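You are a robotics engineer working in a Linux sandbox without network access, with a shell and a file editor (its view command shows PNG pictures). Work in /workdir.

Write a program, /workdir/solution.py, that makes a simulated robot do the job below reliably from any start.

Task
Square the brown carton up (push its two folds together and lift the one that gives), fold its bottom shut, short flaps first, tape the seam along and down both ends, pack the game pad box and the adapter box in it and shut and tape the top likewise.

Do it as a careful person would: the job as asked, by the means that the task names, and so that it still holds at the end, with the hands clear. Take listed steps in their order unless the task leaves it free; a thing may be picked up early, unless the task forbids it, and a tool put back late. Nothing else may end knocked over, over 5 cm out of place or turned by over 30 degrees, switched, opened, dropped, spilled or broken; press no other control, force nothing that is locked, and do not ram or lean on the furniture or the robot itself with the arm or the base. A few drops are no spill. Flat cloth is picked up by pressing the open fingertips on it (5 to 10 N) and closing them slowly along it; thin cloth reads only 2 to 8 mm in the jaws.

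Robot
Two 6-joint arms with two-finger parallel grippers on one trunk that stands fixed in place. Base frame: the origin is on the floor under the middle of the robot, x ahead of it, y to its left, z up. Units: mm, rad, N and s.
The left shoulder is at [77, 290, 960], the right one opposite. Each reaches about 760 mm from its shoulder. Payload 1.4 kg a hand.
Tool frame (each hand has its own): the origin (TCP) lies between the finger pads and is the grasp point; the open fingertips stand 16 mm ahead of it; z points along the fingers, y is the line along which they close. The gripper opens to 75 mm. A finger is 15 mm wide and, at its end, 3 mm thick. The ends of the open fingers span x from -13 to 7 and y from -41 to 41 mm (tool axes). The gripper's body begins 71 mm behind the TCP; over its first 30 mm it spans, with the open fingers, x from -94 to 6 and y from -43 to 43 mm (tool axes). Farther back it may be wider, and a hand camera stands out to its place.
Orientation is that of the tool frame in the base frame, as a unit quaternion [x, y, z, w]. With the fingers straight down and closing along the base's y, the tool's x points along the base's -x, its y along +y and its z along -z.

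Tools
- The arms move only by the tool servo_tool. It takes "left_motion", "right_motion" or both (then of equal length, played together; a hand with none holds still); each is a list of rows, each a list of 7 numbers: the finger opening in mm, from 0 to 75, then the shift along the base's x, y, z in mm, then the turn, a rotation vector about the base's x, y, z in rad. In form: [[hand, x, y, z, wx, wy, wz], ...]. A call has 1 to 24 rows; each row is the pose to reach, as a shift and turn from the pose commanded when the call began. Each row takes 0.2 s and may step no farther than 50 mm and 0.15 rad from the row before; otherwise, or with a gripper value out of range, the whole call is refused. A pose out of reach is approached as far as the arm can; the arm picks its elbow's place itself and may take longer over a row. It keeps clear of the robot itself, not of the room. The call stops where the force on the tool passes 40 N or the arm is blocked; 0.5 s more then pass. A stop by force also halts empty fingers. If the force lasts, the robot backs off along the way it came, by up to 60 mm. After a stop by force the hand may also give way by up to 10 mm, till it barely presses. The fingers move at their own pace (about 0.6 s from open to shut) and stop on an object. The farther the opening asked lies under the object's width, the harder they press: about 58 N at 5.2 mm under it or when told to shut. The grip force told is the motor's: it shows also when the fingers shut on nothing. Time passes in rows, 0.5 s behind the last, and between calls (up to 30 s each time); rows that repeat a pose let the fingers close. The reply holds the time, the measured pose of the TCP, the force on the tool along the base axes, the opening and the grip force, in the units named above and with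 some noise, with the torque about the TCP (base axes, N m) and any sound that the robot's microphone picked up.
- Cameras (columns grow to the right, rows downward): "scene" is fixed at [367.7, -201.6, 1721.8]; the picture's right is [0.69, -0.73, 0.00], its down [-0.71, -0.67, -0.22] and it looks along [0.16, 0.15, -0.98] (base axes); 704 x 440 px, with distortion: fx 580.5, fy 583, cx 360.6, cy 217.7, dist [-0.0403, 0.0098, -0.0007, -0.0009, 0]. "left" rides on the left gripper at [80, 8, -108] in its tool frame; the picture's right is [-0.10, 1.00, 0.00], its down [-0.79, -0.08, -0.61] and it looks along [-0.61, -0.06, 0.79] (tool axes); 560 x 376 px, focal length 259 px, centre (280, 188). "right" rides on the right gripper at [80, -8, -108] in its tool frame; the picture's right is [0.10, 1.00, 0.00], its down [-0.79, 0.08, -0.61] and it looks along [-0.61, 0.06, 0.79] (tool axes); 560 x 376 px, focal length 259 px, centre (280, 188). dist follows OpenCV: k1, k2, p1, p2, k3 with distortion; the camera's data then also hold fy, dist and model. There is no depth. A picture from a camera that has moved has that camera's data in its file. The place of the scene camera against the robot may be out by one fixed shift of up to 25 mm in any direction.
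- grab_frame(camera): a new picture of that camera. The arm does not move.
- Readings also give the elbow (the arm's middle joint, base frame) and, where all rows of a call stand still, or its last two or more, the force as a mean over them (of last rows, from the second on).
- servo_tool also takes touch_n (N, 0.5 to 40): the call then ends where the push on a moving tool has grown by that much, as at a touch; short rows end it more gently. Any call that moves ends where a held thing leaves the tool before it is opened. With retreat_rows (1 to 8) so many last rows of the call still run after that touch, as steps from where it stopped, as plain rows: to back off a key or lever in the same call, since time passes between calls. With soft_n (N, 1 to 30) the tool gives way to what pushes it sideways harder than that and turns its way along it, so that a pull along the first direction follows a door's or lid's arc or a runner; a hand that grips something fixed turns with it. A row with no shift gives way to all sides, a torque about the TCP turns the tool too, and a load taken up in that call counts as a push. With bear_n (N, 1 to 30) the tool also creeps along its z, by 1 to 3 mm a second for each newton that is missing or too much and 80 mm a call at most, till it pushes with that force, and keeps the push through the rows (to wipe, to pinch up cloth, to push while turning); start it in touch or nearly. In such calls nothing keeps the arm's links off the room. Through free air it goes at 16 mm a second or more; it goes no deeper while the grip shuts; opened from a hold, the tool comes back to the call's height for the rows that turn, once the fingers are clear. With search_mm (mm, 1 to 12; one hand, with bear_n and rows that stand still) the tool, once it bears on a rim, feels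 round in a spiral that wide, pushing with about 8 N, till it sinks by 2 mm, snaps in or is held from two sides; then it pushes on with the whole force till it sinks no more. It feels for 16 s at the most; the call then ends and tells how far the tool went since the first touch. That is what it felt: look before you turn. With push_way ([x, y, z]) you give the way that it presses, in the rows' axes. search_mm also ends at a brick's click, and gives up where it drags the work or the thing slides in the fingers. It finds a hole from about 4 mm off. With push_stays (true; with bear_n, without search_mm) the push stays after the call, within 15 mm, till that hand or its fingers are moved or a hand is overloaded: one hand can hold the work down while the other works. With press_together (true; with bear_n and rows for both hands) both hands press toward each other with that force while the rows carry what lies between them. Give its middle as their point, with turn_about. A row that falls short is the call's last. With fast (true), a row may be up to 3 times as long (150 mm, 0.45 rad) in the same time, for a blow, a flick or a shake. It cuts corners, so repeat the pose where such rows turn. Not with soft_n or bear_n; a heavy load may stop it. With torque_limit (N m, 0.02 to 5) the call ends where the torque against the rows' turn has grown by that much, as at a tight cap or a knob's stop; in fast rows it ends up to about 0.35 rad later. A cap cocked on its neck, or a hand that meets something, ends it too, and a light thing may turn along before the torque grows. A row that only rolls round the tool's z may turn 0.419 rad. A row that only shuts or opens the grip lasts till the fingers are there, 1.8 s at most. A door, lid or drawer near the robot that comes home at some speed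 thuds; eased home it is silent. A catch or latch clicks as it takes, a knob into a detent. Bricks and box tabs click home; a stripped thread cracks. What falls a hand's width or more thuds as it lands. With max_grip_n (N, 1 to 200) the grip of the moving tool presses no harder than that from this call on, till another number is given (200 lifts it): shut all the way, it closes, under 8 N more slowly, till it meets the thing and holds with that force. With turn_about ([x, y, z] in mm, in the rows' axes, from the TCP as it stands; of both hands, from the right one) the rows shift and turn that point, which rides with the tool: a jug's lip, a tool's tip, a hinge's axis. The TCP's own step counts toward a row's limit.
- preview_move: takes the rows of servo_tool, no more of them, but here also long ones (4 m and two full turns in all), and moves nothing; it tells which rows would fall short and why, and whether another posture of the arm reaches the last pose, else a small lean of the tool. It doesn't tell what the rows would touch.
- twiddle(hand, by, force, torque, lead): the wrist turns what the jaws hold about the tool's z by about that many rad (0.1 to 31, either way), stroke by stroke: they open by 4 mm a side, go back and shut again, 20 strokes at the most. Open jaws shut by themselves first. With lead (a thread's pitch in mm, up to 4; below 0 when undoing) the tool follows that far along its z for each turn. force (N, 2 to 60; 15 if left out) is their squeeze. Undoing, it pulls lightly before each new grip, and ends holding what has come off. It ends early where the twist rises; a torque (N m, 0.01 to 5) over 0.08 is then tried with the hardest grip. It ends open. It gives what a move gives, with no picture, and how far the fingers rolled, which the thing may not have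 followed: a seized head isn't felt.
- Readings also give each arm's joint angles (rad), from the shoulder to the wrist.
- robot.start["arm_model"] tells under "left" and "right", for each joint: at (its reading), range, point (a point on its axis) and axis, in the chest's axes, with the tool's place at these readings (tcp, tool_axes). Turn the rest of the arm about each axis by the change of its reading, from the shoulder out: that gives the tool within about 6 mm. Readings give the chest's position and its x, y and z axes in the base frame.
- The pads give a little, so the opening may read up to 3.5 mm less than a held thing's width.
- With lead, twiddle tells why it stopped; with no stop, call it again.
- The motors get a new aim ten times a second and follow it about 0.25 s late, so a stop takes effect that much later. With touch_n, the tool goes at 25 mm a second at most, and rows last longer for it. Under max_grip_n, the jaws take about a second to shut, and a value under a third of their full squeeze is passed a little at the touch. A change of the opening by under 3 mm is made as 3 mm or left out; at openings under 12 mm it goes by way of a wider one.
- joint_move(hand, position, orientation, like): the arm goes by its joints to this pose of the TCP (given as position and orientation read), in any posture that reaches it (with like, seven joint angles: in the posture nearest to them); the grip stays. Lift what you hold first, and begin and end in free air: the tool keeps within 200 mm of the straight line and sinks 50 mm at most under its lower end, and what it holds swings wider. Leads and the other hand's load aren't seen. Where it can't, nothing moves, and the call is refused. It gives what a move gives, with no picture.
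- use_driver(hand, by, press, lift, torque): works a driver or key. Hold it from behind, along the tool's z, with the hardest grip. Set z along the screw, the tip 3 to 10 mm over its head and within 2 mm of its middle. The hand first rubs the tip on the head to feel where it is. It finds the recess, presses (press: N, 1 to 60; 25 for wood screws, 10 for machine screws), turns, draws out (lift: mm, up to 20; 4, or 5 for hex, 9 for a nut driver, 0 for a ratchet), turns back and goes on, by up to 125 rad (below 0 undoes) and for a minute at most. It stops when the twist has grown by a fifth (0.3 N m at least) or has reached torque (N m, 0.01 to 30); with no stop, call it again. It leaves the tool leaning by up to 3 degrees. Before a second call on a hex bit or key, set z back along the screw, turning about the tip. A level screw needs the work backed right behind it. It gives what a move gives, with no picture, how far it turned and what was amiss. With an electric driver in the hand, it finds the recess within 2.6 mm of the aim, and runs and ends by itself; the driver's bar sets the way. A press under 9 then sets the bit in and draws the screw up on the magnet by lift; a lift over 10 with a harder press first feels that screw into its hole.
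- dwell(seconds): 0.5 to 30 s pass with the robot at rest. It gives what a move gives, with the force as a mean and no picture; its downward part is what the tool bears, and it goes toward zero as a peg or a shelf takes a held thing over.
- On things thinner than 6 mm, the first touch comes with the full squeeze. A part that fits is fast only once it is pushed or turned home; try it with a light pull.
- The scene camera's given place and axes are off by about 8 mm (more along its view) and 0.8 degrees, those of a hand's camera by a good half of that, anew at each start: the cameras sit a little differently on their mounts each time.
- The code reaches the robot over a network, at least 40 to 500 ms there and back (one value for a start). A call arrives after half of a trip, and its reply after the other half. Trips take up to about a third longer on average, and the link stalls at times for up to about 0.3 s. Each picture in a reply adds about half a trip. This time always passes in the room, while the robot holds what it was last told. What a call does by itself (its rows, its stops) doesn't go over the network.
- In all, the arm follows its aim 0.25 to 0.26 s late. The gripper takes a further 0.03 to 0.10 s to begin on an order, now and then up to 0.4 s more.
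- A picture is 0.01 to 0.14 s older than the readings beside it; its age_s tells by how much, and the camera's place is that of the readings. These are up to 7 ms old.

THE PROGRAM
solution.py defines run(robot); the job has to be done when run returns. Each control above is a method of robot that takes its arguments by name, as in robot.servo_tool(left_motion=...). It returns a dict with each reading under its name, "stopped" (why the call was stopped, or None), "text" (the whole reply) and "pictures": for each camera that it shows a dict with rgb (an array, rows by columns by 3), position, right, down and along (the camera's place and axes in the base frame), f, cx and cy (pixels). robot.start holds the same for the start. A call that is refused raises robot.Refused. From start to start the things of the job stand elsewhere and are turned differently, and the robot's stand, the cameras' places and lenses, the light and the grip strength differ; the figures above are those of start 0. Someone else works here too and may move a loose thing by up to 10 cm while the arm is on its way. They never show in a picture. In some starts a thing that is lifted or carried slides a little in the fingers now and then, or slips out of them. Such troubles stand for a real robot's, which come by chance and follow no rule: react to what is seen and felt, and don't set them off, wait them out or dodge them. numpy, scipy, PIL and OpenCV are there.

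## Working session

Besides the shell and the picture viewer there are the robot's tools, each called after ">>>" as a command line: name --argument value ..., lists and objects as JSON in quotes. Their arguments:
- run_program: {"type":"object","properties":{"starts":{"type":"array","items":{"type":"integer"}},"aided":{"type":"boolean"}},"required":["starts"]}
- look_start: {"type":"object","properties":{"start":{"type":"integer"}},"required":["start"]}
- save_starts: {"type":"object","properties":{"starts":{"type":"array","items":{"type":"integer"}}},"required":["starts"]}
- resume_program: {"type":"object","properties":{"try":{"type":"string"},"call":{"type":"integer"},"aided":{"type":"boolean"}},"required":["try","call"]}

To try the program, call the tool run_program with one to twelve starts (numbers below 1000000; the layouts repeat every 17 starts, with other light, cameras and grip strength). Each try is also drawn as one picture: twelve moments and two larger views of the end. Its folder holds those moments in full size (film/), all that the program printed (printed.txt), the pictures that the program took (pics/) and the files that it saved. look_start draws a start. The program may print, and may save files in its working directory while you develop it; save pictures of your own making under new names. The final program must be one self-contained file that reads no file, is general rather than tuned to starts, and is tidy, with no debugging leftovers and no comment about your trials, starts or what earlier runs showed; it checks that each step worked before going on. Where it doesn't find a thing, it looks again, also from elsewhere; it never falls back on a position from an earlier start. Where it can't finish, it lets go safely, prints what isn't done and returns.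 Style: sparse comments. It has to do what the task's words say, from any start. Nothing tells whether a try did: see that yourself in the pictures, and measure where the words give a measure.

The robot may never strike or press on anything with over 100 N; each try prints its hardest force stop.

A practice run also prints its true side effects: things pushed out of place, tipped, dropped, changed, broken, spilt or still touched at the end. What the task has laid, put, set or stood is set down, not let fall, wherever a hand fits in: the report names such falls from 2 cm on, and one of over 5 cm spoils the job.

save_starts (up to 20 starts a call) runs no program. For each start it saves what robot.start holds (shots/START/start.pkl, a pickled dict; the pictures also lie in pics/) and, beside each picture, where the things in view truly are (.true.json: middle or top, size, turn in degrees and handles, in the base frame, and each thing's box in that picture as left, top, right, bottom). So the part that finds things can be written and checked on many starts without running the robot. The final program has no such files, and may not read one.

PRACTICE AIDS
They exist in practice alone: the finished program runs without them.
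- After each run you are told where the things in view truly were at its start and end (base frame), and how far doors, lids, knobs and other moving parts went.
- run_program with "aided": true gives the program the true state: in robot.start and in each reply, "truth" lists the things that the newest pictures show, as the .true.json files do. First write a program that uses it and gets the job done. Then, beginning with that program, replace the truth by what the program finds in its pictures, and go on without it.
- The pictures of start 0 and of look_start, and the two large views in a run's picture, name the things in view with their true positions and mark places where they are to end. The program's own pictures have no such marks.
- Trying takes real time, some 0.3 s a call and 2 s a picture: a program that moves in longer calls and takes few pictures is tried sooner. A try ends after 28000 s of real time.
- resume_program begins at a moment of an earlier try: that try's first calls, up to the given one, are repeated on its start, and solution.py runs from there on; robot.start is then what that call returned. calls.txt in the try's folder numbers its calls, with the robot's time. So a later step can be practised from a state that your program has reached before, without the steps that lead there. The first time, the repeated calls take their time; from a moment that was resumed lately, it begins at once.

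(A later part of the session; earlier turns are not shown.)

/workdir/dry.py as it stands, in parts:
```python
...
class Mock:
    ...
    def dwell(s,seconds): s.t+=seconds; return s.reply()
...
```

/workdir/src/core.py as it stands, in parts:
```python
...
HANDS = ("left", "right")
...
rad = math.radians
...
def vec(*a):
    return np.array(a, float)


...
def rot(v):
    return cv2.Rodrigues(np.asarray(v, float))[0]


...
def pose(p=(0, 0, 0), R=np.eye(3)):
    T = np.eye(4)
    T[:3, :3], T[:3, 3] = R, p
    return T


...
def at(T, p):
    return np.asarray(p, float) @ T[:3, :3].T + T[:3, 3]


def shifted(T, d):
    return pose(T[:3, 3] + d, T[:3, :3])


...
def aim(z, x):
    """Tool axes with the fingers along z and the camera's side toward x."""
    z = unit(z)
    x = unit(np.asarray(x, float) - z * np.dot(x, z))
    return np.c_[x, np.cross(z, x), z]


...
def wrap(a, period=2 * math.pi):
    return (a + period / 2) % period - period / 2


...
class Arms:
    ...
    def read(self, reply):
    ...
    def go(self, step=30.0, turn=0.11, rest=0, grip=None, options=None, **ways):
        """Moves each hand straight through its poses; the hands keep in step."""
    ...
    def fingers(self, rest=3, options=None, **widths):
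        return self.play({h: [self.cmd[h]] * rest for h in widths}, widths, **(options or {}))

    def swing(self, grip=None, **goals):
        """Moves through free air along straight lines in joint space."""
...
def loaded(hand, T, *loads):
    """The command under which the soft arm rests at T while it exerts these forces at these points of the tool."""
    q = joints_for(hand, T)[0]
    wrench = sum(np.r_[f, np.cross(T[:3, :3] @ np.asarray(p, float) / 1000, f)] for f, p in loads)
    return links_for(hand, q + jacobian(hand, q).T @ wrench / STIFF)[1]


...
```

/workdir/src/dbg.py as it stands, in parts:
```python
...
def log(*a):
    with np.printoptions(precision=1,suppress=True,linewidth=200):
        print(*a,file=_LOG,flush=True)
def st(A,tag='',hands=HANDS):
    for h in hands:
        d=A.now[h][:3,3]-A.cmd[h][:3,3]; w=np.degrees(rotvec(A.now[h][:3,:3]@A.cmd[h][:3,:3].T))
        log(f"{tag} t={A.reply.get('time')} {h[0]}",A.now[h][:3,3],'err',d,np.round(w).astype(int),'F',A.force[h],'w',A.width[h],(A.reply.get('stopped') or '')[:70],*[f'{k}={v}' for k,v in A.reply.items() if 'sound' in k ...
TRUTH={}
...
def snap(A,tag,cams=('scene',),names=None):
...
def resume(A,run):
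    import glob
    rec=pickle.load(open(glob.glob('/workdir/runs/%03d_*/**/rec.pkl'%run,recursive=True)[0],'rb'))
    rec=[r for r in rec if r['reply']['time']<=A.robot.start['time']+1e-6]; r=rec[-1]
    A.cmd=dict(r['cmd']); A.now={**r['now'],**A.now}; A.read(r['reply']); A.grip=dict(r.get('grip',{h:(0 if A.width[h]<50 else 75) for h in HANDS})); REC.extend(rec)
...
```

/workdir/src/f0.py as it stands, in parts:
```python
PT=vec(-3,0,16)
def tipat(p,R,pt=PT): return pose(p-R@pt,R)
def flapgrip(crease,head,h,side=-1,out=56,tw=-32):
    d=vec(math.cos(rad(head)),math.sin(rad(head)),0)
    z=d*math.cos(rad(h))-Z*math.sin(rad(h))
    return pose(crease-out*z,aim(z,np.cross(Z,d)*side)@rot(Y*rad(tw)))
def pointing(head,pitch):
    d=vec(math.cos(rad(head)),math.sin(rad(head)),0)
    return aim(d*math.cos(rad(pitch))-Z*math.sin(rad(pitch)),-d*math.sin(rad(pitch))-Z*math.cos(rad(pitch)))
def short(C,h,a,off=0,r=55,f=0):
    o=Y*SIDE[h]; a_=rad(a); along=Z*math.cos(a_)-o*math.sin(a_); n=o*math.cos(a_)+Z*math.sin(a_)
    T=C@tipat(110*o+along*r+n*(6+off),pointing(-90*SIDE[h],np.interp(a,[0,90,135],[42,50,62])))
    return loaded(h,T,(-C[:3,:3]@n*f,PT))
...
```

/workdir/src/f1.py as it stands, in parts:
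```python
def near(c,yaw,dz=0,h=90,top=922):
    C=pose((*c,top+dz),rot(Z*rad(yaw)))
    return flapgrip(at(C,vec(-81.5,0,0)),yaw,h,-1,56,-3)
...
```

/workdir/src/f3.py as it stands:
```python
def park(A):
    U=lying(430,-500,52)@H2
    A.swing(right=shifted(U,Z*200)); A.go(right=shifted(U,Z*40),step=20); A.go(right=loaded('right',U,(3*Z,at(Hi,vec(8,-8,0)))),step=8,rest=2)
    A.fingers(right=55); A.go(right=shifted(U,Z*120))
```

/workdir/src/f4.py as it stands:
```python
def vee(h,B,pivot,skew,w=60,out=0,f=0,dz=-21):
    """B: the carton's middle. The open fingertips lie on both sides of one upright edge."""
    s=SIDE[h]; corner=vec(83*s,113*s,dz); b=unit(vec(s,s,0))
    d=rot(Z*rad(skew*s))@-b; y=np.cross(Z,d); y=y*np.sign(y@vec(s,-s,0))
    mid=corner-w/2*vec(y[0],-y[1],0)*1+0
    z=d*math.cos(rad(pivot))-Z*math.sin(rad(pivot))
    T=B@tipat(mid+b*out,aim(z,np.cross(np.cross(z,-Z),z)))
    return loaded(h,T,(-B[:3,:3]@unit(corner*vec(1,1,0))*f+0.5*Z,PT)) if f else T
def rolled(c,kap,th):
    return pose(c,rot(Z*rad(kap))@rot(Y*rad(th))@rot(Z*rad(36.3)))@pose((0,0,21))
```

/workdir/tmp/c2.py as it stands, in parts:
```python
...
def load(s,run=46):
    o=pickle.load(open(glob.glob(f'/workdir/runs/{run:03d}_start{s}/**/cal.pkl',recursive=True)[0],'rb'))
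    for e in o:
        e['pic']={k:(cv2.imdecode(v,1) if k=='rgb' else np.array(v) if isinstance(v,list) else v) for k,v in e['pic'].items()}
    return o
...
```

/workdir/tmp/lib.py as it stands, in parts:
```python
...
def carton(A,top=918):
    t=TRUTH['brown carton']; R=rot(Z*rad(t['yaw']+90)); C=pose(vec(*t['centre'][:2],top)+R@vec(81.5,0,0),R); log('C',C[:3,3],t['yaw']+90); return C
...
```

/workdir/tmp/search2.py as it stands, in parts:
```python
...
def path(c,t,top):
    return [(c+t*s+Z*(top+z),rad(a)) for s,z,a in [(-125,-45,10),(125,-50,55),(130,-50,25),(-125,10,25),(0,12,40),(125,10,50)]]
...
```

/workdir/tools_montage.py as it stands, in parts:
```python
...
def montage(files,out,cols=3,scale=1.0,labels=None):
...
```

```bash
cd /workdir; cat tmp/geo.py tmp/clear.py tmp/c2.py tmp/c4.py tmp/c10.py; ls tmp; ls shots/15 shots/15/pics; cat shots/15/pics/*scene*.true.json | head -150
```

```text
from lib import *
import lib as S
from clear import caps
def pts(d):
    P=[];R=[]
    for k,(a,b,r) in d.items():
        n=max(2,int(np.linalg.norm(b-a)/25)+1); P+=list(a+(b-a)*np.linspace(0,1,n)[:,None]); R+=[r]*n
    return np.array(P),np.array(R)
def cat(L): return np.vstack([r[0] for r in L]),np.hstack([r[1] for r in L])
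def dist(a,b): return (np.linalg.norm(a[0][:,None]-b[0][None],axis=2)-a[1][:,None]-b[1][None]).min()
def hand(h,T,w=0):
    P=[];R=[]
    for t in np.linspace(0,1,5):
        for y in (-w/2,w/2): P.append((-3-35*t,y,10-81*t)); R.append(8+14*t)
    for x in (-88,-44,0):
        for y in (-37,0,37):
            for z in (-77,-100): P.append((x,y,z)); R.append(7)
    for z in (-120,-145,-166): P.append((-44,0,z)); R.append(42)
    for x in (10,45): P.append((x,4,-120)); R.append(12)
    P.append((85,8*SIDE[h],-115)); R.append(26)
    c=caps(S,h,T); return cat([(at(T,np.array(P,float)),np.array(R,float)),pts({k:c[k] for k in('upper','fore','wrist')})])
def seg2(p,a,b):
    a,b=np.array(a,float),np.array(b,float); t=np.clip((p-a)@(b-a)/((b-a)@(b-a)+1e-9),0,1); return np.linalg.norm(p-a-t[:,None]*(b-a),axis=1)
def gund(Gp,L):
    p=at(inv(Gp),L[0]); d=1e9
    for a,b,r,w in (((36.5,8.5),(36.5,8.5),56,32),((60,-20),(135,-38),26,32),((-140,-18),(-28,-18),14,18)):
        d=np.minimum(d,np.hypot(np.maximum(seg2(p[:,:2],a,b)-r,0),np.maximum(abs(p[:,2])-w,0)))
    return (d-L[1]).min()
import numpy as np
def segd(p,q,r,s):
    t=np.linspace(0,1,13)[:,None]; A=p+(q-p)*t; d=s-r
    u=np.clip((A-r)@d/max(d@d,1e-9),0,1)[:,None]
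    return np.linalg.norm(A-(r+d*u),axis=1).min()
def caps(S,h,T):
    q=S.joints_for(h,T)[0]; P,U=S.links_for(h,q); k=S.SIDE[h]; a=lambda *p:S.at(U,S.vec(*p))
    return dict(upper=(P[0],P[1],45),fore=(P[1],P[2],40),wrist=(P[2],P[3],40),body=(P[3],a(-44,0,-85),42),rail=(a(-44,-45,-85),a(-44,45,-85),25),fing=(a(-30,0,-70),a(-3,0,10),18),cam=(a(0,0,-120),a(80,8*k,-108),18))
def clearance(S,L,R,n=1):
    a,b=caps(S,'left',L),caps(S,'right',R)
    o=sorted((round(segd(u[0],u[1],v[0],v[1])-u[2]-v[2]),i,j) for i,u in a.items() for j,v in b.items())
    return o[:n]
import pickle,glob,cv2,sys,numpy as np
sys.path.insert(0,'/workdir'); sys.path.insert(0,'/workdir/src')
from vis0 import project
from lib import *
from tools_montage import montage
def load(s,run=46):
    o=pickle.load(open(glob.glob(f'/workdir/runs/{run:03d}_start{s}/**/cal.pkl',recursive=True)[0],'rb'))
    for e in o:
        e['pic']={k:(cv2.imdecode(v,1) if k=='rgb' else np.array(v) if isinstance(v,list) else v) for k,v in e['pic'].items()}
    return o
if __name__=='__main__':
    ims=[]
    for s in (17,26,29):
        o=load(s); t=[t for t in o[0]['truth'] if t['name']=='brown carton'][0]; F=pose((*t['centre'][:2],740),rot(Z*rad(t['yaw']+90)))
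        for e in [e for e in o if e['cam']!='scene'][::5]:
            im=e['pic']['rgb'].copy(); P=at(F,np.array([(131,110,6),(131,-270,9),(-131,-270,9),(-131,110,6)]))
            cv2.polylines(im,[project(e['pic'],P).round().astype(np.int32)],True,(255,0,255),1); ims.append(im)
    print({k:v for k,v in e['pic'].items() if k!='rgb'})
    montage(ims,"/workdir/tmp/a.png",4,0.85,[str(i) for i in range(99)])
from c2 import *
import time
np.set_printoptions(precision=1,suppress=True,linewidth=200)
def flat(x,y,yaw,th=2.):
    F=pose((x,y,743),rot(Z*rad(yaw+90))@np.c_[Z,Y,-X])@pose((80*math.sin(rad(th)),-80*math.cos(rad(th)),0))
    return at(F,carton_panels(th))
def draw(v,solids,T,kinds=(CARD,)):
    im=v.rgb.copy(); m=v.cover(solids,T); cs,_=cv2.findContours(m,cv2.RETR_LIST,cv2.CHAIN_APPROX_NONE); cv2.drawContours(im,cs,-1,(255,0,255),1)
    o=outline(v,solids,T,kinds,3)
    if o:
        for p in o[3]: cv2.circle(im,tuple(p.round().astype(int)),1,(255,255,0),-1)
    return im
def data(s,run=46):
    o=load(s,run); t=[t for t in o[0]['truth'] if t['name']=='brown carton'][0]
    for e in o: e['v']=View(e['pic'])
    return o,(*t['centre'][:2],t['yaw'])
if __name__=='__main__':
  ims=[]
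  for s in (17,26):
    o,c=data(s); S=flat(*c)
    for e in o:
        v=e['v']
        if e['cam']=='scene' and e is not o[0]: continue
        t0=time.time(); x,u,n=fit(lambda d:[(v,nudged(v.read,d),S,(CARD,))],np.zeros(6),[10]*3+[.06]*3,(45,30,14,7,3,2))
        T=nudged(v.read,x); h=e['cam']
        if h!='scene':
            E=T@inv(v.read); tip=at(e['now'][h],PT); print(s,h,n,'tip err',at(E,tip)-tip,'rot(tool)',np.degrees(rotvec(E[:3,:3]))@e['now'][h][:3,:3],'unsure',u[:3],np.degrees(u[3:]),'q',np.degrees(e['q'][h]).round().astype(int))
        else: print(s,h,n,x[:3],np.degrees(x[3:]),u[:3],round(time.time()-t0,2))
        ims.append(draw(v,S,T))
  montage(ims[::3][:12],'a.png',4,0.7,[str(i) for i in range(99)])
from c8 import *
def weight(h,q):
    P,T=links_for(h,q); out=unit(P[0]-vec(60,300*SIDE[h],960)); hand=at(T,vec(-35,0,-105))
    m=vec(12.2,8.4,4.5,9.5); c=np.array([(P[0]+P[1])/2,(P[1]+P[2])/2,(P[2]+P[3])/2,hand])
    t=[sum(m[k]*(c[k]-P[j])@out for k in range(j,4))/1000 for j in range(3)]
    J=jacobian(h,q); f=-9.5*Z; w=J.T@np.r_[f,np.cross(hand-T[:3,3],f)/1000]
    return np.r_[0,t,w[4:]]
keys=list(D)
for (s,h),es in D.items():
    for e in es:
        e['tau']=weight(h,e['q']); e['lag']=joints_for(h,e['cmd'])[0]-joints_for(h,e['now'])[0]; e['U']=inv(links_for(h,e['q'])[1])@e['read']
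        k=np.arange(0,len(e['P']),3); e['P'],e['n'],e['seen']=e['P'][k],e['n'][k],e['seen'][k]
print('lag deg',np.degrees(np.array([e['lag'] for es in D.values() for e in es])).std(0)*10,'tau',np.array([e['tau'] for es in D.values() for e in es]).std(0)*10)
def common(e,c):
    return c[:6]*vec(0,.003,.003,.01,.01,.01)*e['tau']+c[6:12]*.005*np.tanh(e['tau']/vec(1,.3,.1,.05,.05,.02))-c[12:18]*.005*np.tanh(e['lag']/.003)*np.exp(-(e['tau']/.15)**2)
def arm(k,p,c):
    h=k[1]; r=np.concatenate([res(e,nudged(pose(p[12:15]*10)@links_for(h,e['q']+p[6:12]*.05+common(e,c))[1]@e['U'],p[:6]*vec(6,6,6,.008,.008,.008)),1+.005*c[18]) for e in D[k]])
    return np.r_[r,p*1.5]
for use in ([],[1,2,3,4],[1,2,3,4,12],[1,2,3,4,5,8,9,10,11,12,15,16,17,18]):
    P={k:np.zeros(15) for k in keys}; c=np.zeros(19)
    for it in range(5):
        n=len(use); H=np.eye(n)*.3; g=c[use]*.3; keep={}; tot=[]
        for k in keys:
            r=arm(k,P[k],c); A=np.array([arm(k,P[k]+d,c)-r for d in 1e-3*np.eye(15)]).T/1e-3
            B=np.array([arm(k,P[k],c+1e-3*np.eye(19)[j])-r for j in use]).reshape(n,len(r)).T/1e-3
            w=1/np.sqrt(1+(r/.7)**2); w[-15:]=1; Ai=np.linalg.inv(A.T*w@A); AB=A.T*w@B; Ar=A.T@(w*r)
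            H+=B.T*w@B-AB.T@Ai@AB; g=g+B.T@(w*r)-AB.T@Ai@Ar; keep[k]=(Ai,AB,Ar); tot+=list(abs(r[:-15]))
        d=-np.linalg.solve(H,g) if n else np.zeros(0); c[use]+=d
        for k,(Ai,AB,Ar) in keep.items(): P[k]-=Ai@(Ar+AB@d)
    print('%.3f'%np.mean(tot),np.round(c*10,0))
for k,p in P.items(): print(k,'mount',p[:3]*6,np.degrees(p[3:6]*.008),'dq',np.degrees(p[6:12]*.05),'shift',p[12:]*10)
a.png
c10.py
c11.py
c2.py
c3.py
c4.py
c5.py
c5cam.py
c6.py
c7.py
c8.py
c9.py
clear.py
corr.pkl
dry
edge.py
forces.py
geo.py
lib.py
log.txt
m1.png
m2.png
p1.py
r1.py
r2.py
rect.py
s3.py
s4.py
s5.py
search1.py
search2.py
search3.py
t1.py
tab.py
shots/15:
pics
start.pkl

shots/15/pics:
000_left.json
000_left.png
000_left.true.json
000_right.json
000_right.png
000_right.true.json
000_scene.json
000_scene.png
000_scene.true.json
{"time_s": 0.0, "things": [{"name": "brown carton", "centre": [440.0, -85.0, 742.0], "size": [220.0, 101.0, 4.0], "yaw": -90.0, "tilt": 0, "foot_top_z": [740.0, 743.0]}, {"name": "game pad box", "centre": [450.0, 125.0, 760.0], "size": [56.0, 135.0, 40.0], "yaw": -90.0, "tilt": 0, "foot_top_z": [740.0, 780.0], "box": [240, 146, 294, 219]}, {"name": "brown carton inside", "top": [395.0, -85.0, 823.0], "size": [208.0, 148.0], "yaw": -90.0}, {"name": "adapter box", "centre": [450.0, 220.0, 765.0], "size": [55.0, 90.0, 50.0], "yaw": -90.0, "tilt": 0, "foot_top_z": [740.0, 790.0], "box": [200, 137, 249, 192]}, {"name": "red tape gun", "centre": [460.0, -494.0, 769.0], "size": [307.0, 125.0, 58.0], "yaw": 0.0, "tilt": 0, "foot_top_z": [740.0, 798.0], "handles": [[366.0, -512.0, 769.0]], "box": [526, 230, 614, 374]}, {"name": "brown carton right bottom flap", "centre": [353.0, -275.0, 745.0], "handles": [[320.0, -249.0, 744.0]], "moves": "turns", "axis": [0.0, 1.0, -0.03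], "pivot": [393.0, -275.0, 745.0], "now": -0.0, "shut_open": [90.0, 0.0]}, {"name": "brown carton back bottom flap", "centre": [349.0, -245.0, 751.0], "handles": [[317.0, -280.0, 751.0]], "moves": "turns", "axis": [0.0, -1.0, 0.0], "pivot": [389.0, -245.0, 751.0], "now": 0.0, "shut_open": [90.0, 0.0], "box": [361, 260, 475, 339]}, {"name": "brown carton left bottom flap", "centre": [353.0, -55.0, 748.0], "handles": [[320.0, -80.0, 749.0]], "moves": "turns", "axis": [0.0, -1.0, 0.03], "pivot": [393.0, -55.0, 748.0], "now": 0.0, "shut_open": [90.0, 0.0], "box": [288, 229, 373, 295]}, {"name": "brown carton left wall", "centre": [440.0, -55.0, 748.0], "moves": "turns", "axis": [-1.0, 0.0, 0.0], "pivot": [440.0, -135.0, 749.0], "now": 2.0, "shut_open": [90.0, 0.0], "box": [302, 186, 392, 257]}, {"name": "brown carton front bottom flap", "centre": [349.0, -85.0, 742.0], "handles": [[316.0, -49.0, 742.0]], "moves": "turns", "axis": [0.0, 1.0, 0.0], "pivot": [389.0, -85.0, 742.0], "now": 0.0, "shut_open": [90.0, 0.0], "box": [287, 259, 379, 305]}, {"name": "brown carton back wall", "centre": [440.0, -245.0, 751.0], "moves": "turns", "axis": [-1.0, 0.0, 0.0], "pivot": [440.0, -355.0, 749.0], "now": 178.0, "shut_open": [90.0, 0.0], "box": [373, 213, 494, 301]}, {"name": "brown carton left top flap", "centre": [527.0, -55.0, 748.0], "handles": [[560.0, -55.0, 748.0]], "moves": "turns", "axis": [0.0, 1.0, -0.03], "pivot": [487.0, -55.0, 748.0], "now": 0.0, "shut_open": [90.0, 0.0], "box": [322, 152, 404, 214]}, {"name": "brown carton front top flap", "centre": [531.0, -85.0, 742.0], "handles": [[564.0, -85.0, 742.0]], "moves": "turns", "axis": [0.0, -1.0, 0.0], "pivot": [491.0, -85.0, 742.0], "now": 0.0, "shut_open": [90.0, 0.0], "box": [337, 151, 408, 213]}, {"name": "brown carton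 back top flap", "centre": [531.0, -245.0, 751.0], "handles": [[564.0, -245.0, 751.0]], "moves": "turns", "axis": [0.0, 1.0, 0.0], "pivot": [491.0, -245.0, 751.0], "now": 0.0, "shut_open": [90.0, 0.0], "box": [394, 178, 505, 253]}]}
```

```bash
cd /workdir
cat tools_montage.py; python3 - <<'E'
import sys
sys.path.insert(0,'/workdir')
from tools_montage import montage
montage([f'/workdir/shots/{s}/pics/000_scene.png' for s in (0,1,2,3,4,5,7,8,9,10,11,12)],'/workdir/tmp/a.png',4,0.7,[str(s) for s in (0,1,2,3,4,5,7,8,9,10,11,12)])
E
cat tmp/tab.py; python3 - <<'E'
import json,glob
for s in range(17):
    T={}
    for f in glob.glob(f'/workdir/shots/{s}/pics/*.true.json'):
        for t in json.load(open(f))['things']: T[t['name']]=t
    print(s,*[f"{n[-8:]}{[round(v) for v in t.get('centre',t.get('top'))][:2]}y{t.get('yaw')}" for n,t in T.items() if not n.startswith('brown carton ')])
E
```

```text
import sys
from PIL import Image, ImageDraw
def montage(files,out,cols=3,scale=1.0,labels=None):
    ims=[Image.open(f).convert('RGB') if isinstance(f,str) else Image.fromarray(f) for f in files]
    w=max(i.width for i in ims);h=max(i.height for i in ims)
    w=int(w*scale);h=int(h*scale)
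    rows=(len(ims)+cols-1)//cols
    M=Image.new('RGB',(w*cols,h*rows))
    for k,i in enumerate(ims):
        i=i.resize((int(i.width*scale),int(i.height*scale)),Image.LANCZOS)
        d=ImageDraw.Draw(i); d.text((3,3),labels[k] if labels else (files[k][-28:] if isinstance(files[k],str) else str(k)),fill=(255,255,0))
        M.paste(i,((k%cols)*w,(k//cols)*h))
    M.save(out)
if __name__=='__main__':
    montage(sys.argv[4:],sys.argv[1],int(sys.argv[2]),float(sys.argv[3]))
import json,glob,pickle,numpy as np
for s in range(17):
    st=pickle.load(open(f'/workdir/shots/{s}/start.pkl','rb'))
    T={}
    for f in glob.glob(f'/workdir/shots/{s}/pics/*.true.json'):
        d=json.load(open(f)); d=d if isinstance(d,list) else d.get('things',d)
        for t in d: T[t['name']]=t
    o=[]
    for n in T:
        if 'flap' in n or 'wall' in n: continue
        t=T[n]; o.append((n.split()[-2][:4]+n.split()[-1][:4] if ' ' in n else n,[round(v) for v in t.get('centre',t.get('top'))][:2],t.get('yaw')))
    c=st['pictures']['scene']
    print(s,sorted(o),'cam',np.round(c['position']).astype(int).tolist())
print(json.dumps(T['red tape gun'])); print([ (n,t.get('size')) for n,t in T.items()])
0 n carton[490, -85]y-90.0  pad box[500, 125]y-90.0 pter box[500, 220]y-90.0
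1  pad box[502, 101]y-109.0 pter box[533, 203]y-94.0
2 n carton[281, -117]y-57.0  pad box[389, 94]y-101.0 pter box[331, 220]y-74.0 tape gun[332, -498]y5.0 leaflet[708, -180]y-73.0
3 n carton[425, -120]y-74.0  pad box[461, 101]y-97.0 pter box[456, 256]y-78.0 tape gun[442, -482]y13.0
4  pad box[502, 145]y-100.0 pter box[480, 257]y-70.0
5 n carton[394, -104]y-111.0  pad box[360, 179]y-94.0 pter box[364, 284]y-97.0 tape gun[388, -487]y17.0
6  pad box[450, 125]y-90.0 pter box[450, 220]y-90.0
7 n carton[472, -162]y-74.0  pad box[472, 99]y-86.0 pter box[536, 241]y-113.0
8  pad box[450, 175]y-90.0 pter box[449, 257]y-82.0
9 n carton[410, -25]y-99.0  pad box[435, 152]y-93.0 pter box[466, 243]y-80.0
10 n carton[428, -19]y-100.0  pad box[473, 203]y-90.0 pter box[413, 302]y-92.0
11 n carton[440, -67]y-92.0  pad box[469, 110]y-77.0 pter box[440, 219]y-79.0 tape gun[436, -518]y-21.0
12 n carton[410, -13]y-101.0  pad box[417, 156]y-94.0 pter box[393, 307]y-97.0 tape gun[383, -457]y15.0
13 n carton[447, -14]y-74.0  pad box[410, 184]y-104.0 pter box[473, 278]y-94.0
14 n carton[440, -85]y-90.0  pad box[450, 125]y-90.0 pter box[450, 220]y-90.0
15 n carton[440, -85]y-90.0  pad box[450, 125]y-90.0 pter box[450, 220]y-90.0 tape gun[460, -494]y0.0
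16 n carton[440, -85]y-90.0  pad box[450, 125]y-90.0 pter box[450, 220]y-90.0
```

View /workdir/tmp/a.png

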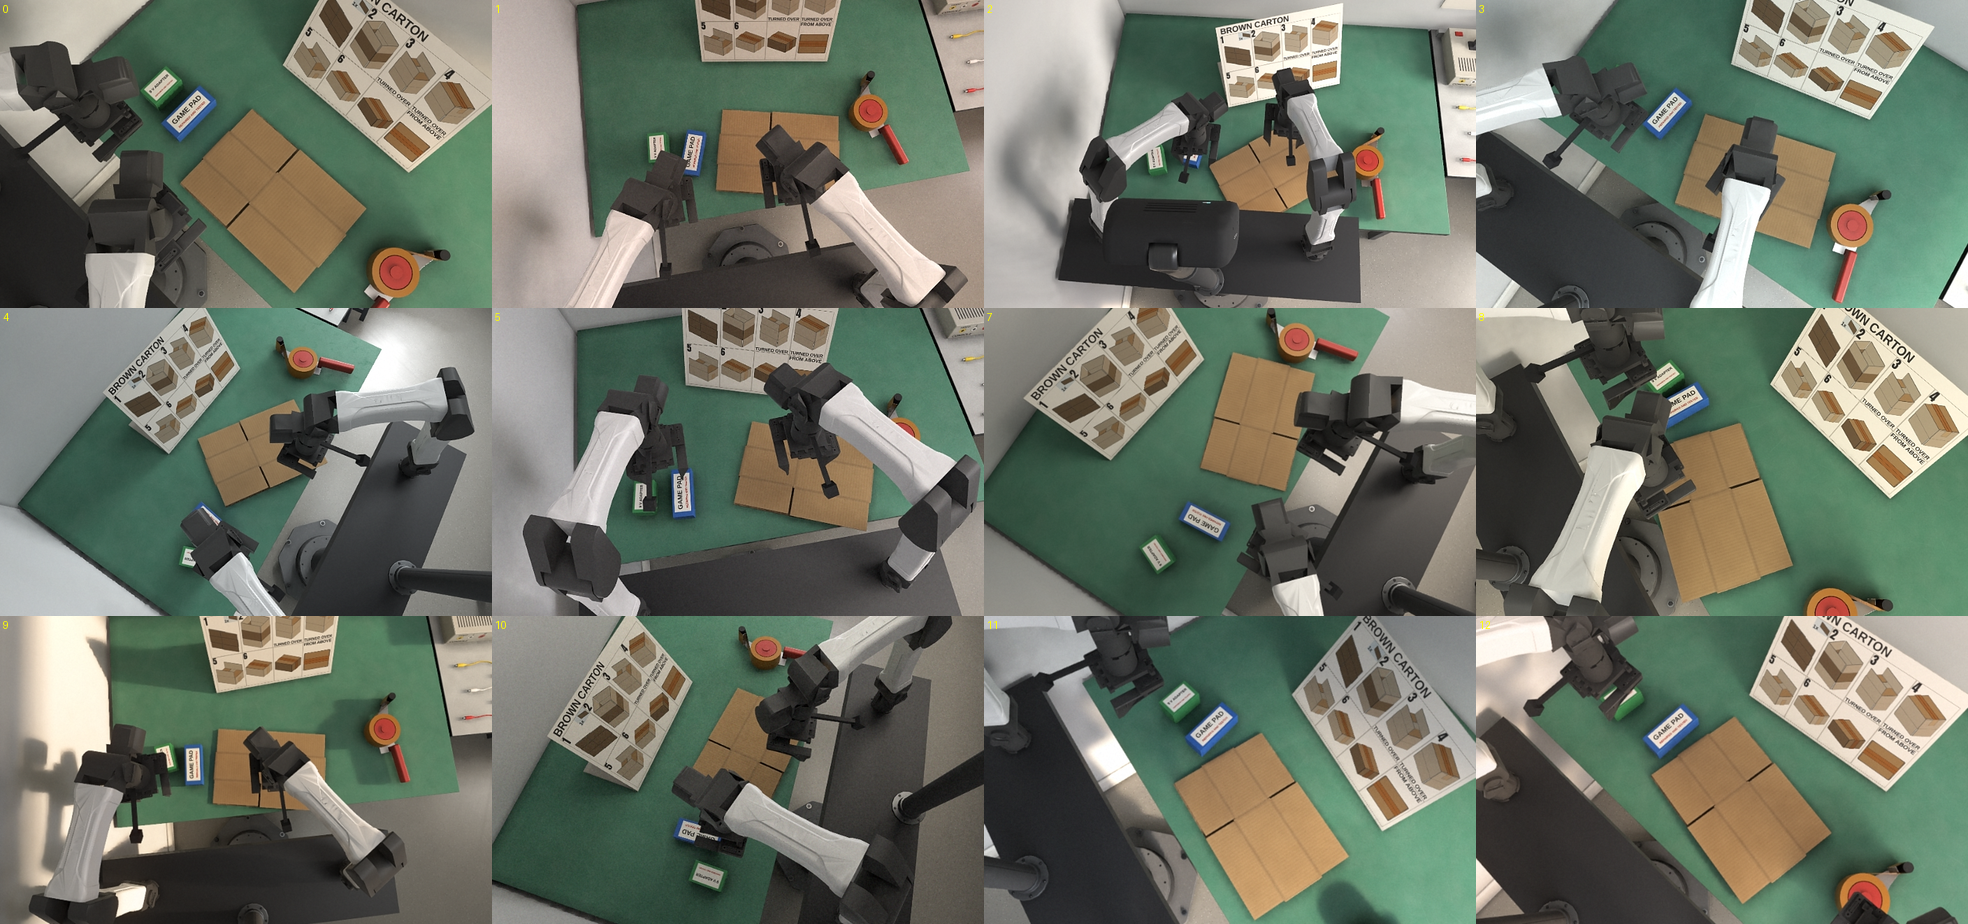

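```bash
cd /workdir; tail -5 runs/048_start15/*/log.txt 2>/dev/null || tail -5 runs/048_start15/log.txt; ls runs/048_start15; tail -3 runs/048_start15/calls.txt; python3 - <<'E'
import pickle,glob,numpy as np
r=pickle.load(open(glob.glob('/workdir/runs/048_*/**/rec.pkl',recursive=True)[0],'rb'))[-1]
print(r['now'],r['grip'],r['reply']['text'])
E
grep -n "a150\|back\|wait\|a135\|a115" -A0 $(find runs/023_* -name log.txt) | head -20
```

```text
th180 [ 46.5 101.8 -31.6  -2.6  -6.1   1.2] [-59.8 -87.1 -19.8   1.8   5.   -1.2] 
   th180 bB=90.3 fB=90.2 lB=90 lW=87.7 rB=90 rW=87.7 ncarton[454, -127, 835] y-142.0 t91
th180 [ 45.7 102.  -32.9  -2.8  -6.1   1.4] [-60.1 -87.1 -22.1   2.3   5.4  -0.5] 
   th180 bB=90.3 fB=90.2 lB=90 lW=87.7 rB=90 rW=87.7 ncarton[454, -127, 813] y-142.0 t90
   free bB=90.2 fB=90.2 lB=90 lW=87.7 rB=90 rW=87.7 ncarton[452, -125, 792] y-138.0 t90
calls.txt
film
film.png
log.txt
pics
printed.txt
rec.pkl
s01_s_scene.jpg
s02_grip_scene.jpg
s03_th0_scene.jpg
s04_th30_scene.jpg
s05_th60_scene.jpg
s06_th90_scene.jpg
s07_th120_scene.jpg
s08_th150_scene.jpg
s09_th180_scene.jpg
s10_th180_scene.jpg
s11_free_scene.jpg
solution.py
227 372.6 s grab_frame
228 376.9 s servo_tool
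229 376.9 s grab_frame
{'left': array([[-1.74735067e-01, -9.54115533e-01, -2.43169088e-01,
         4.36600000e+02],
       [-5.83930345e-01,  2.99267199e-01, -7.54628714e-01,
         9.45000000e+01],
       [ 7.92775510e-01,  1.01337106e-02, -6.09429487e-01,
         8.51400000e+02],
       [ 0.00000000e+00,  0.00000000e+00,  0.00000000e+00,
         1.00000000e+00]]), 'right': array([[-1.53084079e-01,  9.67956259e-01, -1.99062667e-01,
         3.85000000e+02],
       [ 6.19042422e-01,  2.50946394e-01,  7.44185721e-01,
        -2.33700000e+02],
       [ 7.70293285e-01, -9.30525005e-03, -6.37621885e-01,
         8.52100000e+02],
       [ 0.00000000e+00,  0.00000000e+00,  0.00000000e+00,
         1.00000000e+00]])} {'left': 68, 'right': 68} time: 376.9
left_position: [436.6, 94.5, 851.4]
left_orientation: [-0.533, 0.722, -0.258, -0.359]
left_contact_force: [-0.5, -0.3, 0.1]
left_torque: [-0.01, -0.01, 0.03]
left_grip_width: 67.6
left_grip_force: 0.1
left_joint angles: [0.127, 0.915, 0.0, 1.442, 1.018, 0.677, 1.288]
left_elbow: [287.1, 270.9, 1121.1]
right_position: [385.0, -233.7, 852.1]
right_orientation: [0.555, 0.714, 0.257, -0.339]
right_contact_force: [2.5, -1.5, -2.7]
right_torque: [0.02, -0.04, -0.04]
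right_grip_width: 67.6
right_grip_force: 0.2
right_joint angles: [-0.229, 0.81, 0.0, 1.656, 1.192, 0.824, 0.887]
right_elbow: [266.1, -347.9, 1142.0]
left joints allow a turn about the tool's z of: [3.491, -0.698]
right joints allow a turn about the tool's z of: [1.047, -2.967]
chest position: [0.1, 0.1, 960.1]
chest axes: [[1.0, 0.0, 0.0], [0.0, 1.0, 0.0], [0.0, 0.0, 1.0]]
15:a115 left ang 105 r 53 F [-2.4  0.4  3.1] 
16:a115 right ang 106 r 54 F [1.2 1.1 4.3] 
17:   a115 lB=106.8 lW=88.6 rB=113.8 rW=88.6 ncarton[335, -84, 871] y-91.0 t90
18:a135 left ang 127 r 54 F [-2.5 -0.1  2.5] 
19:a135 right ang 126 r 55 F [-0.3  1.9  3. ] 
20:   a135 lB=128.1 lW=88.6 rB=133.4 rW=88.6 ncarton[335, -84, 871] y-91.0 t90
21:a150 left ang 148 r 57 F [ 2.2 -5.5  2.2] 
22:a150 right ang 145 r 54 F [-0.2  3.8  3.8] 
23:   a150 lB=149.2 lW=88.3 rB=152 rW=88.3 ncarton[336, -84, 871] y-91.0 t90
24:back left ang 17 r 75 F [ 4.5 -2.2  0.7] 
25:back right ang 15 r 76 F [-2.8  0.6 -1.6] 
26:   back lB=90.4 lW=88.3 rB=92.3 rW=88.3 ncarton[336, -83, 871] y-91.0 t90
27:   wait lB=90.4 lW=88.3 rB=92.3 rW=88.3 ncarton[336, -83, 871] y-91.0 t90
```

```bash
cd /workdir; cat > src/e20.py <<'E'
def upright(A):
    t=TRUTH['brown carton']; n=rot(Z*rad(t['yaw']+90))@X; c=vec(*t['centre'][:2],839.5)-81.5*n
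    yaw=math.degrees(wrap(rad(t['yaw']+90),math.pi)); log('C',c,yaw); return pose(c,rot(Z*rad(yaw)))
def pack(A,name,half,lane):
    snap(A,'box',('scene','left'),(name,'brown carton')); C=upright(A); t=TRUTH[name]
    T=pose((*t['centre'][:2],740+2*half-4),aim(-Z,rot(Z*rad(t['yaw']+90))@-X))
    A.swing(left=shifted(T,Z*70),grip={'left':75}); A.go(left=T,step=10,rest=2); A.fingers(left=0,options=dict(max_grip_n=15)); st(A,'grip',['left'])
    def P(x,y,z,lean,phi=0):
        return C@pose((x,y,z-839.5),rot(Y*rad(-lean))@rot(X*rad(-phi))@aim(-Z,-Y))
    zb=747+2*half-4
    A.go(left=shifted(T,Z*90),step=15); A.swing(left=P(-130,0,985,25)); 
    A.go(left=[P(0,0,985,20),P(0,-8,900,10),P(lane*.8,-10,850,5),P(lane,4,825,4)],step=10,rest=1); st(A,'in',['left']); snap(A,'in',('scene','left'),(name,'brown carton'))
    A.go(left=loaded('left',P(lane,4,zb-3,4),(Z*0.1,PT)),step=5,rest=2); st(A,'down',['left']); snap(A,'down',('scene',),(name,'brown carton'))
    A.fingers(left=68); A.go(left=[P(lane,4,830,4),P(lane*.5,0,860,6),P(0,0,900,10),P(0,0,965,20),P(-130,0,965,25)],step=12); snap(A,'out',('scene','left'),(name,'brown carton'))
def run(robot):
    A=Arms(robot); resume(A,48)
    A.go(left=shifted(A.cmd['left'],vec(0,30,80)),right=shifted(A.cmd['right'],vec(-30,-40,80)))
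    A.swing(right=tipat(vec(200,-400,990),pointing(-20,85)),left=tipat(vec(380,200,900),pointing(0,85)))
    pack(A,'game pad box',20,38); pack(A,'adapter box',25,-34)
    A.swing(left=tipat(vec(300,250,990),pointing(0,80))); snap(A,'packed'); C=upright(A)
    c0=C[:2,3]; y0=math.degrees(math.atan2(C[1,0],C[0,0])); c1=(415,-85); N=lambda c,y,dz=0,h=90:near(c,y,dz,h,843.5)
    A.swing(right=N(c0,y0,90,80),grip={'right':40}); A.go(right=[N(c0,y0,40),N(c0,y0)],step=10,rest=1); A.fingers(right=0)
    A.go(right=[N(c0,y0,2),N(c1,0,2)],step=6,turn=0.05,rest=2); st(A,'yaw',['right']); snap(A,'yaw'); A.fingers(right=40); A.go(right=N(c1,0,70,80),step=15)
    A.swing(right=tipat(vec(430,-300,1000),pointing(50,50)),grip={'right':75}); snap(A,'free',names=('brown carton','game pad box','adapter box')); C=upright(A)
    A.swing(grip={'left':75},**{h:short(C,h,0,45) for h in HANDS})
    A.go(rest=2,**{h:short(C,h,0,12) for h in HANDS}); last=0
    for a,f in ((10,1),(60,3),(115,3),(135,5)):
        A.go(step=6,rest=2,**{h:[short(C,h,t,0,f=f) for t in np.linspace(last,a,6)[1:]] for h in HANDS}); snap(A,'a%d'%a); last=a
    for wait in (3,25,60):
        for _ in range(1+(wait>30)): robot.dwell(seconds=min(wait,30))
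        snap(A,'held')
        A.go(step=8,**{h:[short(C,h,t) for t in (110,90,70,50)] for h in HANDS},rest=2); snap(A,'back')
        if wait<60: A.go(step=6,rest=2,**{h:[short(C,h,t,f=f) for t,f in ((70,1),(90,3),(110,3),(135,5))] for h in HANDS})
    A.go(**{h:short(C,h,50,50) for h in HANDS}); robot.dwell(seconds=30); snap(A,'wait')
E
./mk.sh src/core.py src/dbg.py src/gun0.py src/f0.py src/f1.py src/f2.py src/f3.py src/f4.py src/e20.py
sed -i "s/^TR=\[/TR=[dict(name='game pad box',centre=[450,125,760],yaw=-90),dict(name='adapter box',centre=[450,220,765],yaw=-90),/" dry.py
CEN=[452,-125,792] YAW=-138 python3 dry.py 48 229
```

```text
call 1 right margin 0.04 row 4/4 [ 357. -276.  935.] [-0.36  0.62  1.63  1.5   0.89  0.74] ['go:176', 'run:394']
call 2 right margin 0.05 row 1/14 [ 347. -284.  942.] [-0.37  0.55  1.65  1.49  0.94  0.67] ['swing:188', 'run:395']
call 9 left margin 0.01 row 8/9 [426. -90. 825.] [0.73 1.23 0.51 1.33 1.56 1.47] ['pack:389', 'run:396']
call 10 left margin 0.03 row 1/11 [426. -90. 820.] [0.73 1.23 0.54 1.31 1.56 1.47] ['pack:390', 'run:396']
call 12 left margin -0.00 row 5/24 [426. -90. 830.] [0.73 1.24 0.48 1.36 1.56 1.47] ['pack:391', 'run:396']
call 26 right margin -0.11 row 16/16 [336.   3. 989.] [0.89 0.8  0.67 1.65 1.75 0.15] ['swing:188', 'run:399']
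call 27 right margin -0.05 row 1/11 [338.   2. 980.] [0.87 0.77 0.75 1.59 1.72 0.14] ['go:176', 'run:399']
call 33 left margin -0.54 row 24/24 [448.  80. 881.] [ 0.33  1.32  0.24  2.08  0.86 -2.26] ['swing:188', 'run:402']
call 34 left margin -0.51 row 2/4 [441.  56. 885.] [ 0.38  1.31  0.24  2.05  0.84 -2.2 ] ['go:176', 'run:403']
call 35 left margin -0.51 row 4/10 [434.  42. 888.] [ 0.41  1.3   0.24  2.04  0.82 -2.17] ['go:176', 'run:405']
call 36 left margin -0.48 row 3/13 [425.  23. 888.] [ 0.46  1.3   0.24  2.01  0.81 -2.11] ['go:176', 'run:405']
call 37 left margin -0.33 row 1/15 [429.  -2. 863.] [ 0.53  1.31  0.26  1.86  0.88 -1.99] ['go:176', 'run:405']
call 38 left margin -0.13 row 1/10 [455.  -8. 819.] [ 0.57  1.36  0.29  1.67  1.06 -1.87] ['go:176', 'run:405']
call 39 left margin -0.38 row 18/20 [432.   8. 880.] [ 0.5   1.29  0.24  1.91  0.86 -2.02] ['go:176', 'run:409']
call 40 left margin -0.34 row 1/22 [432.   5. 876.] [ 0.51  1.28  0.28  1.88  0.87 -2.01] ['go:176', 'run:410']
call 41 left margin -0.38 row 18/20 [432.   8. 880.] [ 0.5   1.29  0.24  1.91  0.86 -2.02] ['go:176', 'run:409']
call 42 left margin -0.34 row 1/22 [432.   5. 876.] [ 0.51  1.28  0.28  1.88  0.87 -2.01] ['go:176', 'run:410']
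call 43 left margin -0.38 row 18/20 [432.   8. 880.] [ 0.5   1.29  0.24  1.91  0.86 -2.02] ['go:176', 'run:409']
call 44 left margin -0.48 row 2/2 [434.  38. 908.] [ 0.44  1.24  0.24  2.01  0.88 -2.09] ['go:176', 'run:411']
dry run done: 44 calls, t=615
```

```bash
cd /workdir; python3 - <<'E'
s=open('src/e20.py').read()
s=s.replace("P(lane*.8,-10,850,5),P(lane,4,825,4)]","P(lane*.8,-10,850,le+1),P(lane,4,825,le)]").replace("P(lane,4,zb-3,4)","P(lane,4,zb-3,le)").replace("[P(lane,4,830,4),P(lane*.5,0,860,6)","[P(lane,4,830,le),P(lane*.5,0,860,le+2)").replace("    zb=747","    le=8 if lane>0 else 2; zb=747")
s=s.replace("N(c0,y0,90,80)","N(c0,y0,70,62)").replace("[N(c0,y0,40),N(c0,y0)]","[N(c0,y0,40,78),N(c0,y0)]")
s=s.replace("names=('brown carton','game pad box','adapter box')); C=upright(A)","names=('brown carton','game pad box','adapter box')); C=upright(A) if not hasattr(robot,'pics') else pose((415,-85,839.5))")
open('src/e20.py','w').write(s)
E
./mk.sh src/core.py src/dbg.py src/gun0.py src/f0.py src/f1.py src/f2.py src/f3.py src/f4.py src/e20.py
CEN=[452,-125,792] YAW=-138 python3 dry.py 48 229
```

```text
call 1 right margin 0.04 row 4/4 [ 357. -276.  935.] [-0.36  0.62  1.63  1.5   0.89  0.74] ['go:176', 'run:394']
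call 2 right margin 0.05 row 1/14 [ 347. -284.  942.] [-0.37  0.55  1.65  1.49  0.94  0.67] ['swing:188', 'run:395']
call 26 right margin -0.14 row 17/17 [325.  16. 963.] [1.03 0.9  0.67 1.67 2.05 0.31] ['swing:188', 'run:399']
call 26 CLEAR ((44, 'rail', 'body'), 16) 17
call 27 right margin -0.03 row 1/9 [329.  12. 955.] [0.99 0.83 0.8  1.56 1.97 0.26] ['go:176', 'run:399']
dry run done: 44 calls, t=612
```

```bash
cd /workdir; python3 - <<'E'
s=open('src/e20.py').read()
s=s.replace("A.swing(right=N(c0,y0,70,62),grip={'right':40}); A.go(right=[N(c0,y0,40,78),N(c0,y0)],step=10,rest=1)","K=lambda dz,tw:flapgrip(at(pose((*c0,843.5+dz),rot(Z*rad(y0))),vec(-81.5,0,0)),y0,90,-1,56,tw)\n    A.swing(right=K(62,-25),grip={'right':50}); A.go(right=[K(30,-12),K(0,-3)],step=10,rest=1)")
s=s.replace("A.swing(left=tipat(vec(300,250,990)","A.swing(left=tipat(vec(300,290,990)")
open('src/e20.py','w').write(s)
E
./mk.sh src/core.py src/dbg.py src/gun0.py src/f0.py src/f1.py src/f2.py src/f3.py src/f4.py src/e20.py
CEN=[452,-125,792] YAW=-138 python3 dry.py 48 229
```

```text
call 1 right margin 0.04 row 4/4 [ 357. -276.  935.] [-0.36  0.62  1.63  1.5   0.89  0.74] ['go:176', 'run:394']
call 2 right margin 0.05 row 1/14 [ 347. -284.  942.] [-0.37  0.55  1.65  1.49  0.94  0.67] ['swing:188', 'run:395']
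dry run done: 44 calls, t=611
```

>>> resume_program --try "048_start15" --call 229 --aided true

```text
start 15: the program ran to its end; ended at 624 s after 77 calls; force stops 0; side effects: none; picture: runs/049_start15/film.png
truly, at the start (base frame, mm): brown carton middle [440.0, -85.0, 742.0], turned -90.0 degrees; game pad box middle [450.0, 125.0, 760.0], turned -90.0 degrees; brown carton inside top [395.0, -85.0, 823.0], turned -90.0 degrees; adapter box middle [450.0, 220.0, 765.0], turned -90.0 degrees; red tape gun middle [460.0, -494.0, 769.0], turned 0.0 degrees; brown carton right bottom flap middle [353.0, -275.0, 745.0], turned to -0.0 degrees (shut 90.0, open 0.0); brown carton back bottom flap middle [349.0, -245.0, 751.0], turned to 0.0 degrees (shut 90.0, open 0.0); brown carton left bottom flap middle [353.0, -55.0, 748.0], turned to 0.0 degrees (shut 90.0, open 0.0); brown carton left wall middle [440.0, -55.0, 748.0], turned to 2.0 degrees (shut 90.0, open 0.0); brown carton front bottom flap middle [349.0, -85.0, 742.0], turned to 0.0 degrees (shut 90.0, open 0.0); brown carton back wall middle [440.0, -245.0, 751.0], turned to 178.0 degrees (shut 90.0, open 0.0); brown carton left top flap middle [527.0, -55.0, 748.0], turned to 0.0 degrees (shut 90.0, open 0.0); brown carton front top flap middle [531.0, -85.0, 742.0], turned to 0.0 degrees (shut 90.0, open 0.0); brown carton back top flap middle [531.0, -245.0, 751.0], turned to 0.0 degrees (shut 90.0, open 0.0)
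truly, at the end (base frame, mm): brown carton middle [496.0, -87.0, 792.0], turned -92.0 degrees; game pad box middle [418.0, -85.0, 767.0], turned 1.0 degrees; adapter box middle [400.0, -93.0, 812.0], turned -4.0 degrees; brown carton right top flap middle [409.0, -166.0, 863.0], turned to 53.9 degrees (shut 90.0, open 0.0); brown carton left top flap middle [418.0, -8.0, 863.0], turned to 53.8 degrees (shut 90.0, open 0.0); brown carton right wall middle [409.0, -199.0, 792.0], turned to 87.8 degrees (shut 90.0, open 0.0); brown carton left wall middle [418.0, 25.0, 792.0], turned to 87.8 degrees (shut 90.0, open 0.0); brown carton front top flap middle [495.0, -87.0, 884.0], turned to 0.5 degrees (shut 90.0, open 0.0); brown carton back top flap middle [332.0, -87.0, 884.0], turned to -0.1 degrees (shut 90.0, open 0.0); brown carton right bottom flap middle [409.0, -158.0, 745.0], turned to 89.7 degrees (shut 90.0, open 0.0); brown carton back wall middle [332.0, -87.0, 792.0], turned to 92.2 degrees (shut 90.0, open 0.0); brown carton left bottom flap middle [418.0, -16.0, 745.0], turned to 89.7 degrees (shut 90.0, open 0.0); brown carton back bottom flap middle [372.0, -88.0, 742.0], turned to 90.0 degrees (shut 90.0, open 0.0); brown carton front bottom flap middle [455.0, -86.0, 742.0], turned to 90.0 degrees (shut 90.0, open 0.0); red tape gun middle [433.0, -503.0, 769.0], turned 51.0 degrees; leaflet middle [810.0, -165.0, 873.0], turned -90.0 degrees
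truly, parts that move: brown carton right bottom flap turns from 90 (shut) to 0 (open) degrees: -0 at the start, -0 to 92 on the way, 89.7 at the end; brown carton back bottom flap turns from 90 (shut) to 0 (open) degrees: 0 at the start, 0 to 90.3 on the way, 90 at the end; brown carton left bottom flap turns from 90 (shut) to 0 (open) degrees: 0 at the start, 0 to 90.3 on the way, 89.7 at the end; brown carton left wall turns from 90 (shut) to 0 (open) degrees: 2 at the start, 2 to 87.8 on the way, 87.8 at the end; brown carton front bottom flap turns from 90 (shut) to 0 (open) degrees: 0 at the start, 0 to 90.3 on the way, 90 at the end; brown carton back wall turns from 90 (shut) to 0 (open) degrees: 178 at the start, 92.2 to 178 on the way, 92.2 at the end; brown carton left top flap turns from 90 (shut) to 0 (open) degrees: 0 at the start, -1.4 to 91.1 on the way, 53.8 at the end; brown carton front top flap turns from 90 (shut) to 0 (open) degrees: 0 at the start, 0 to 1.7 on the way, 0.5 at the end
```

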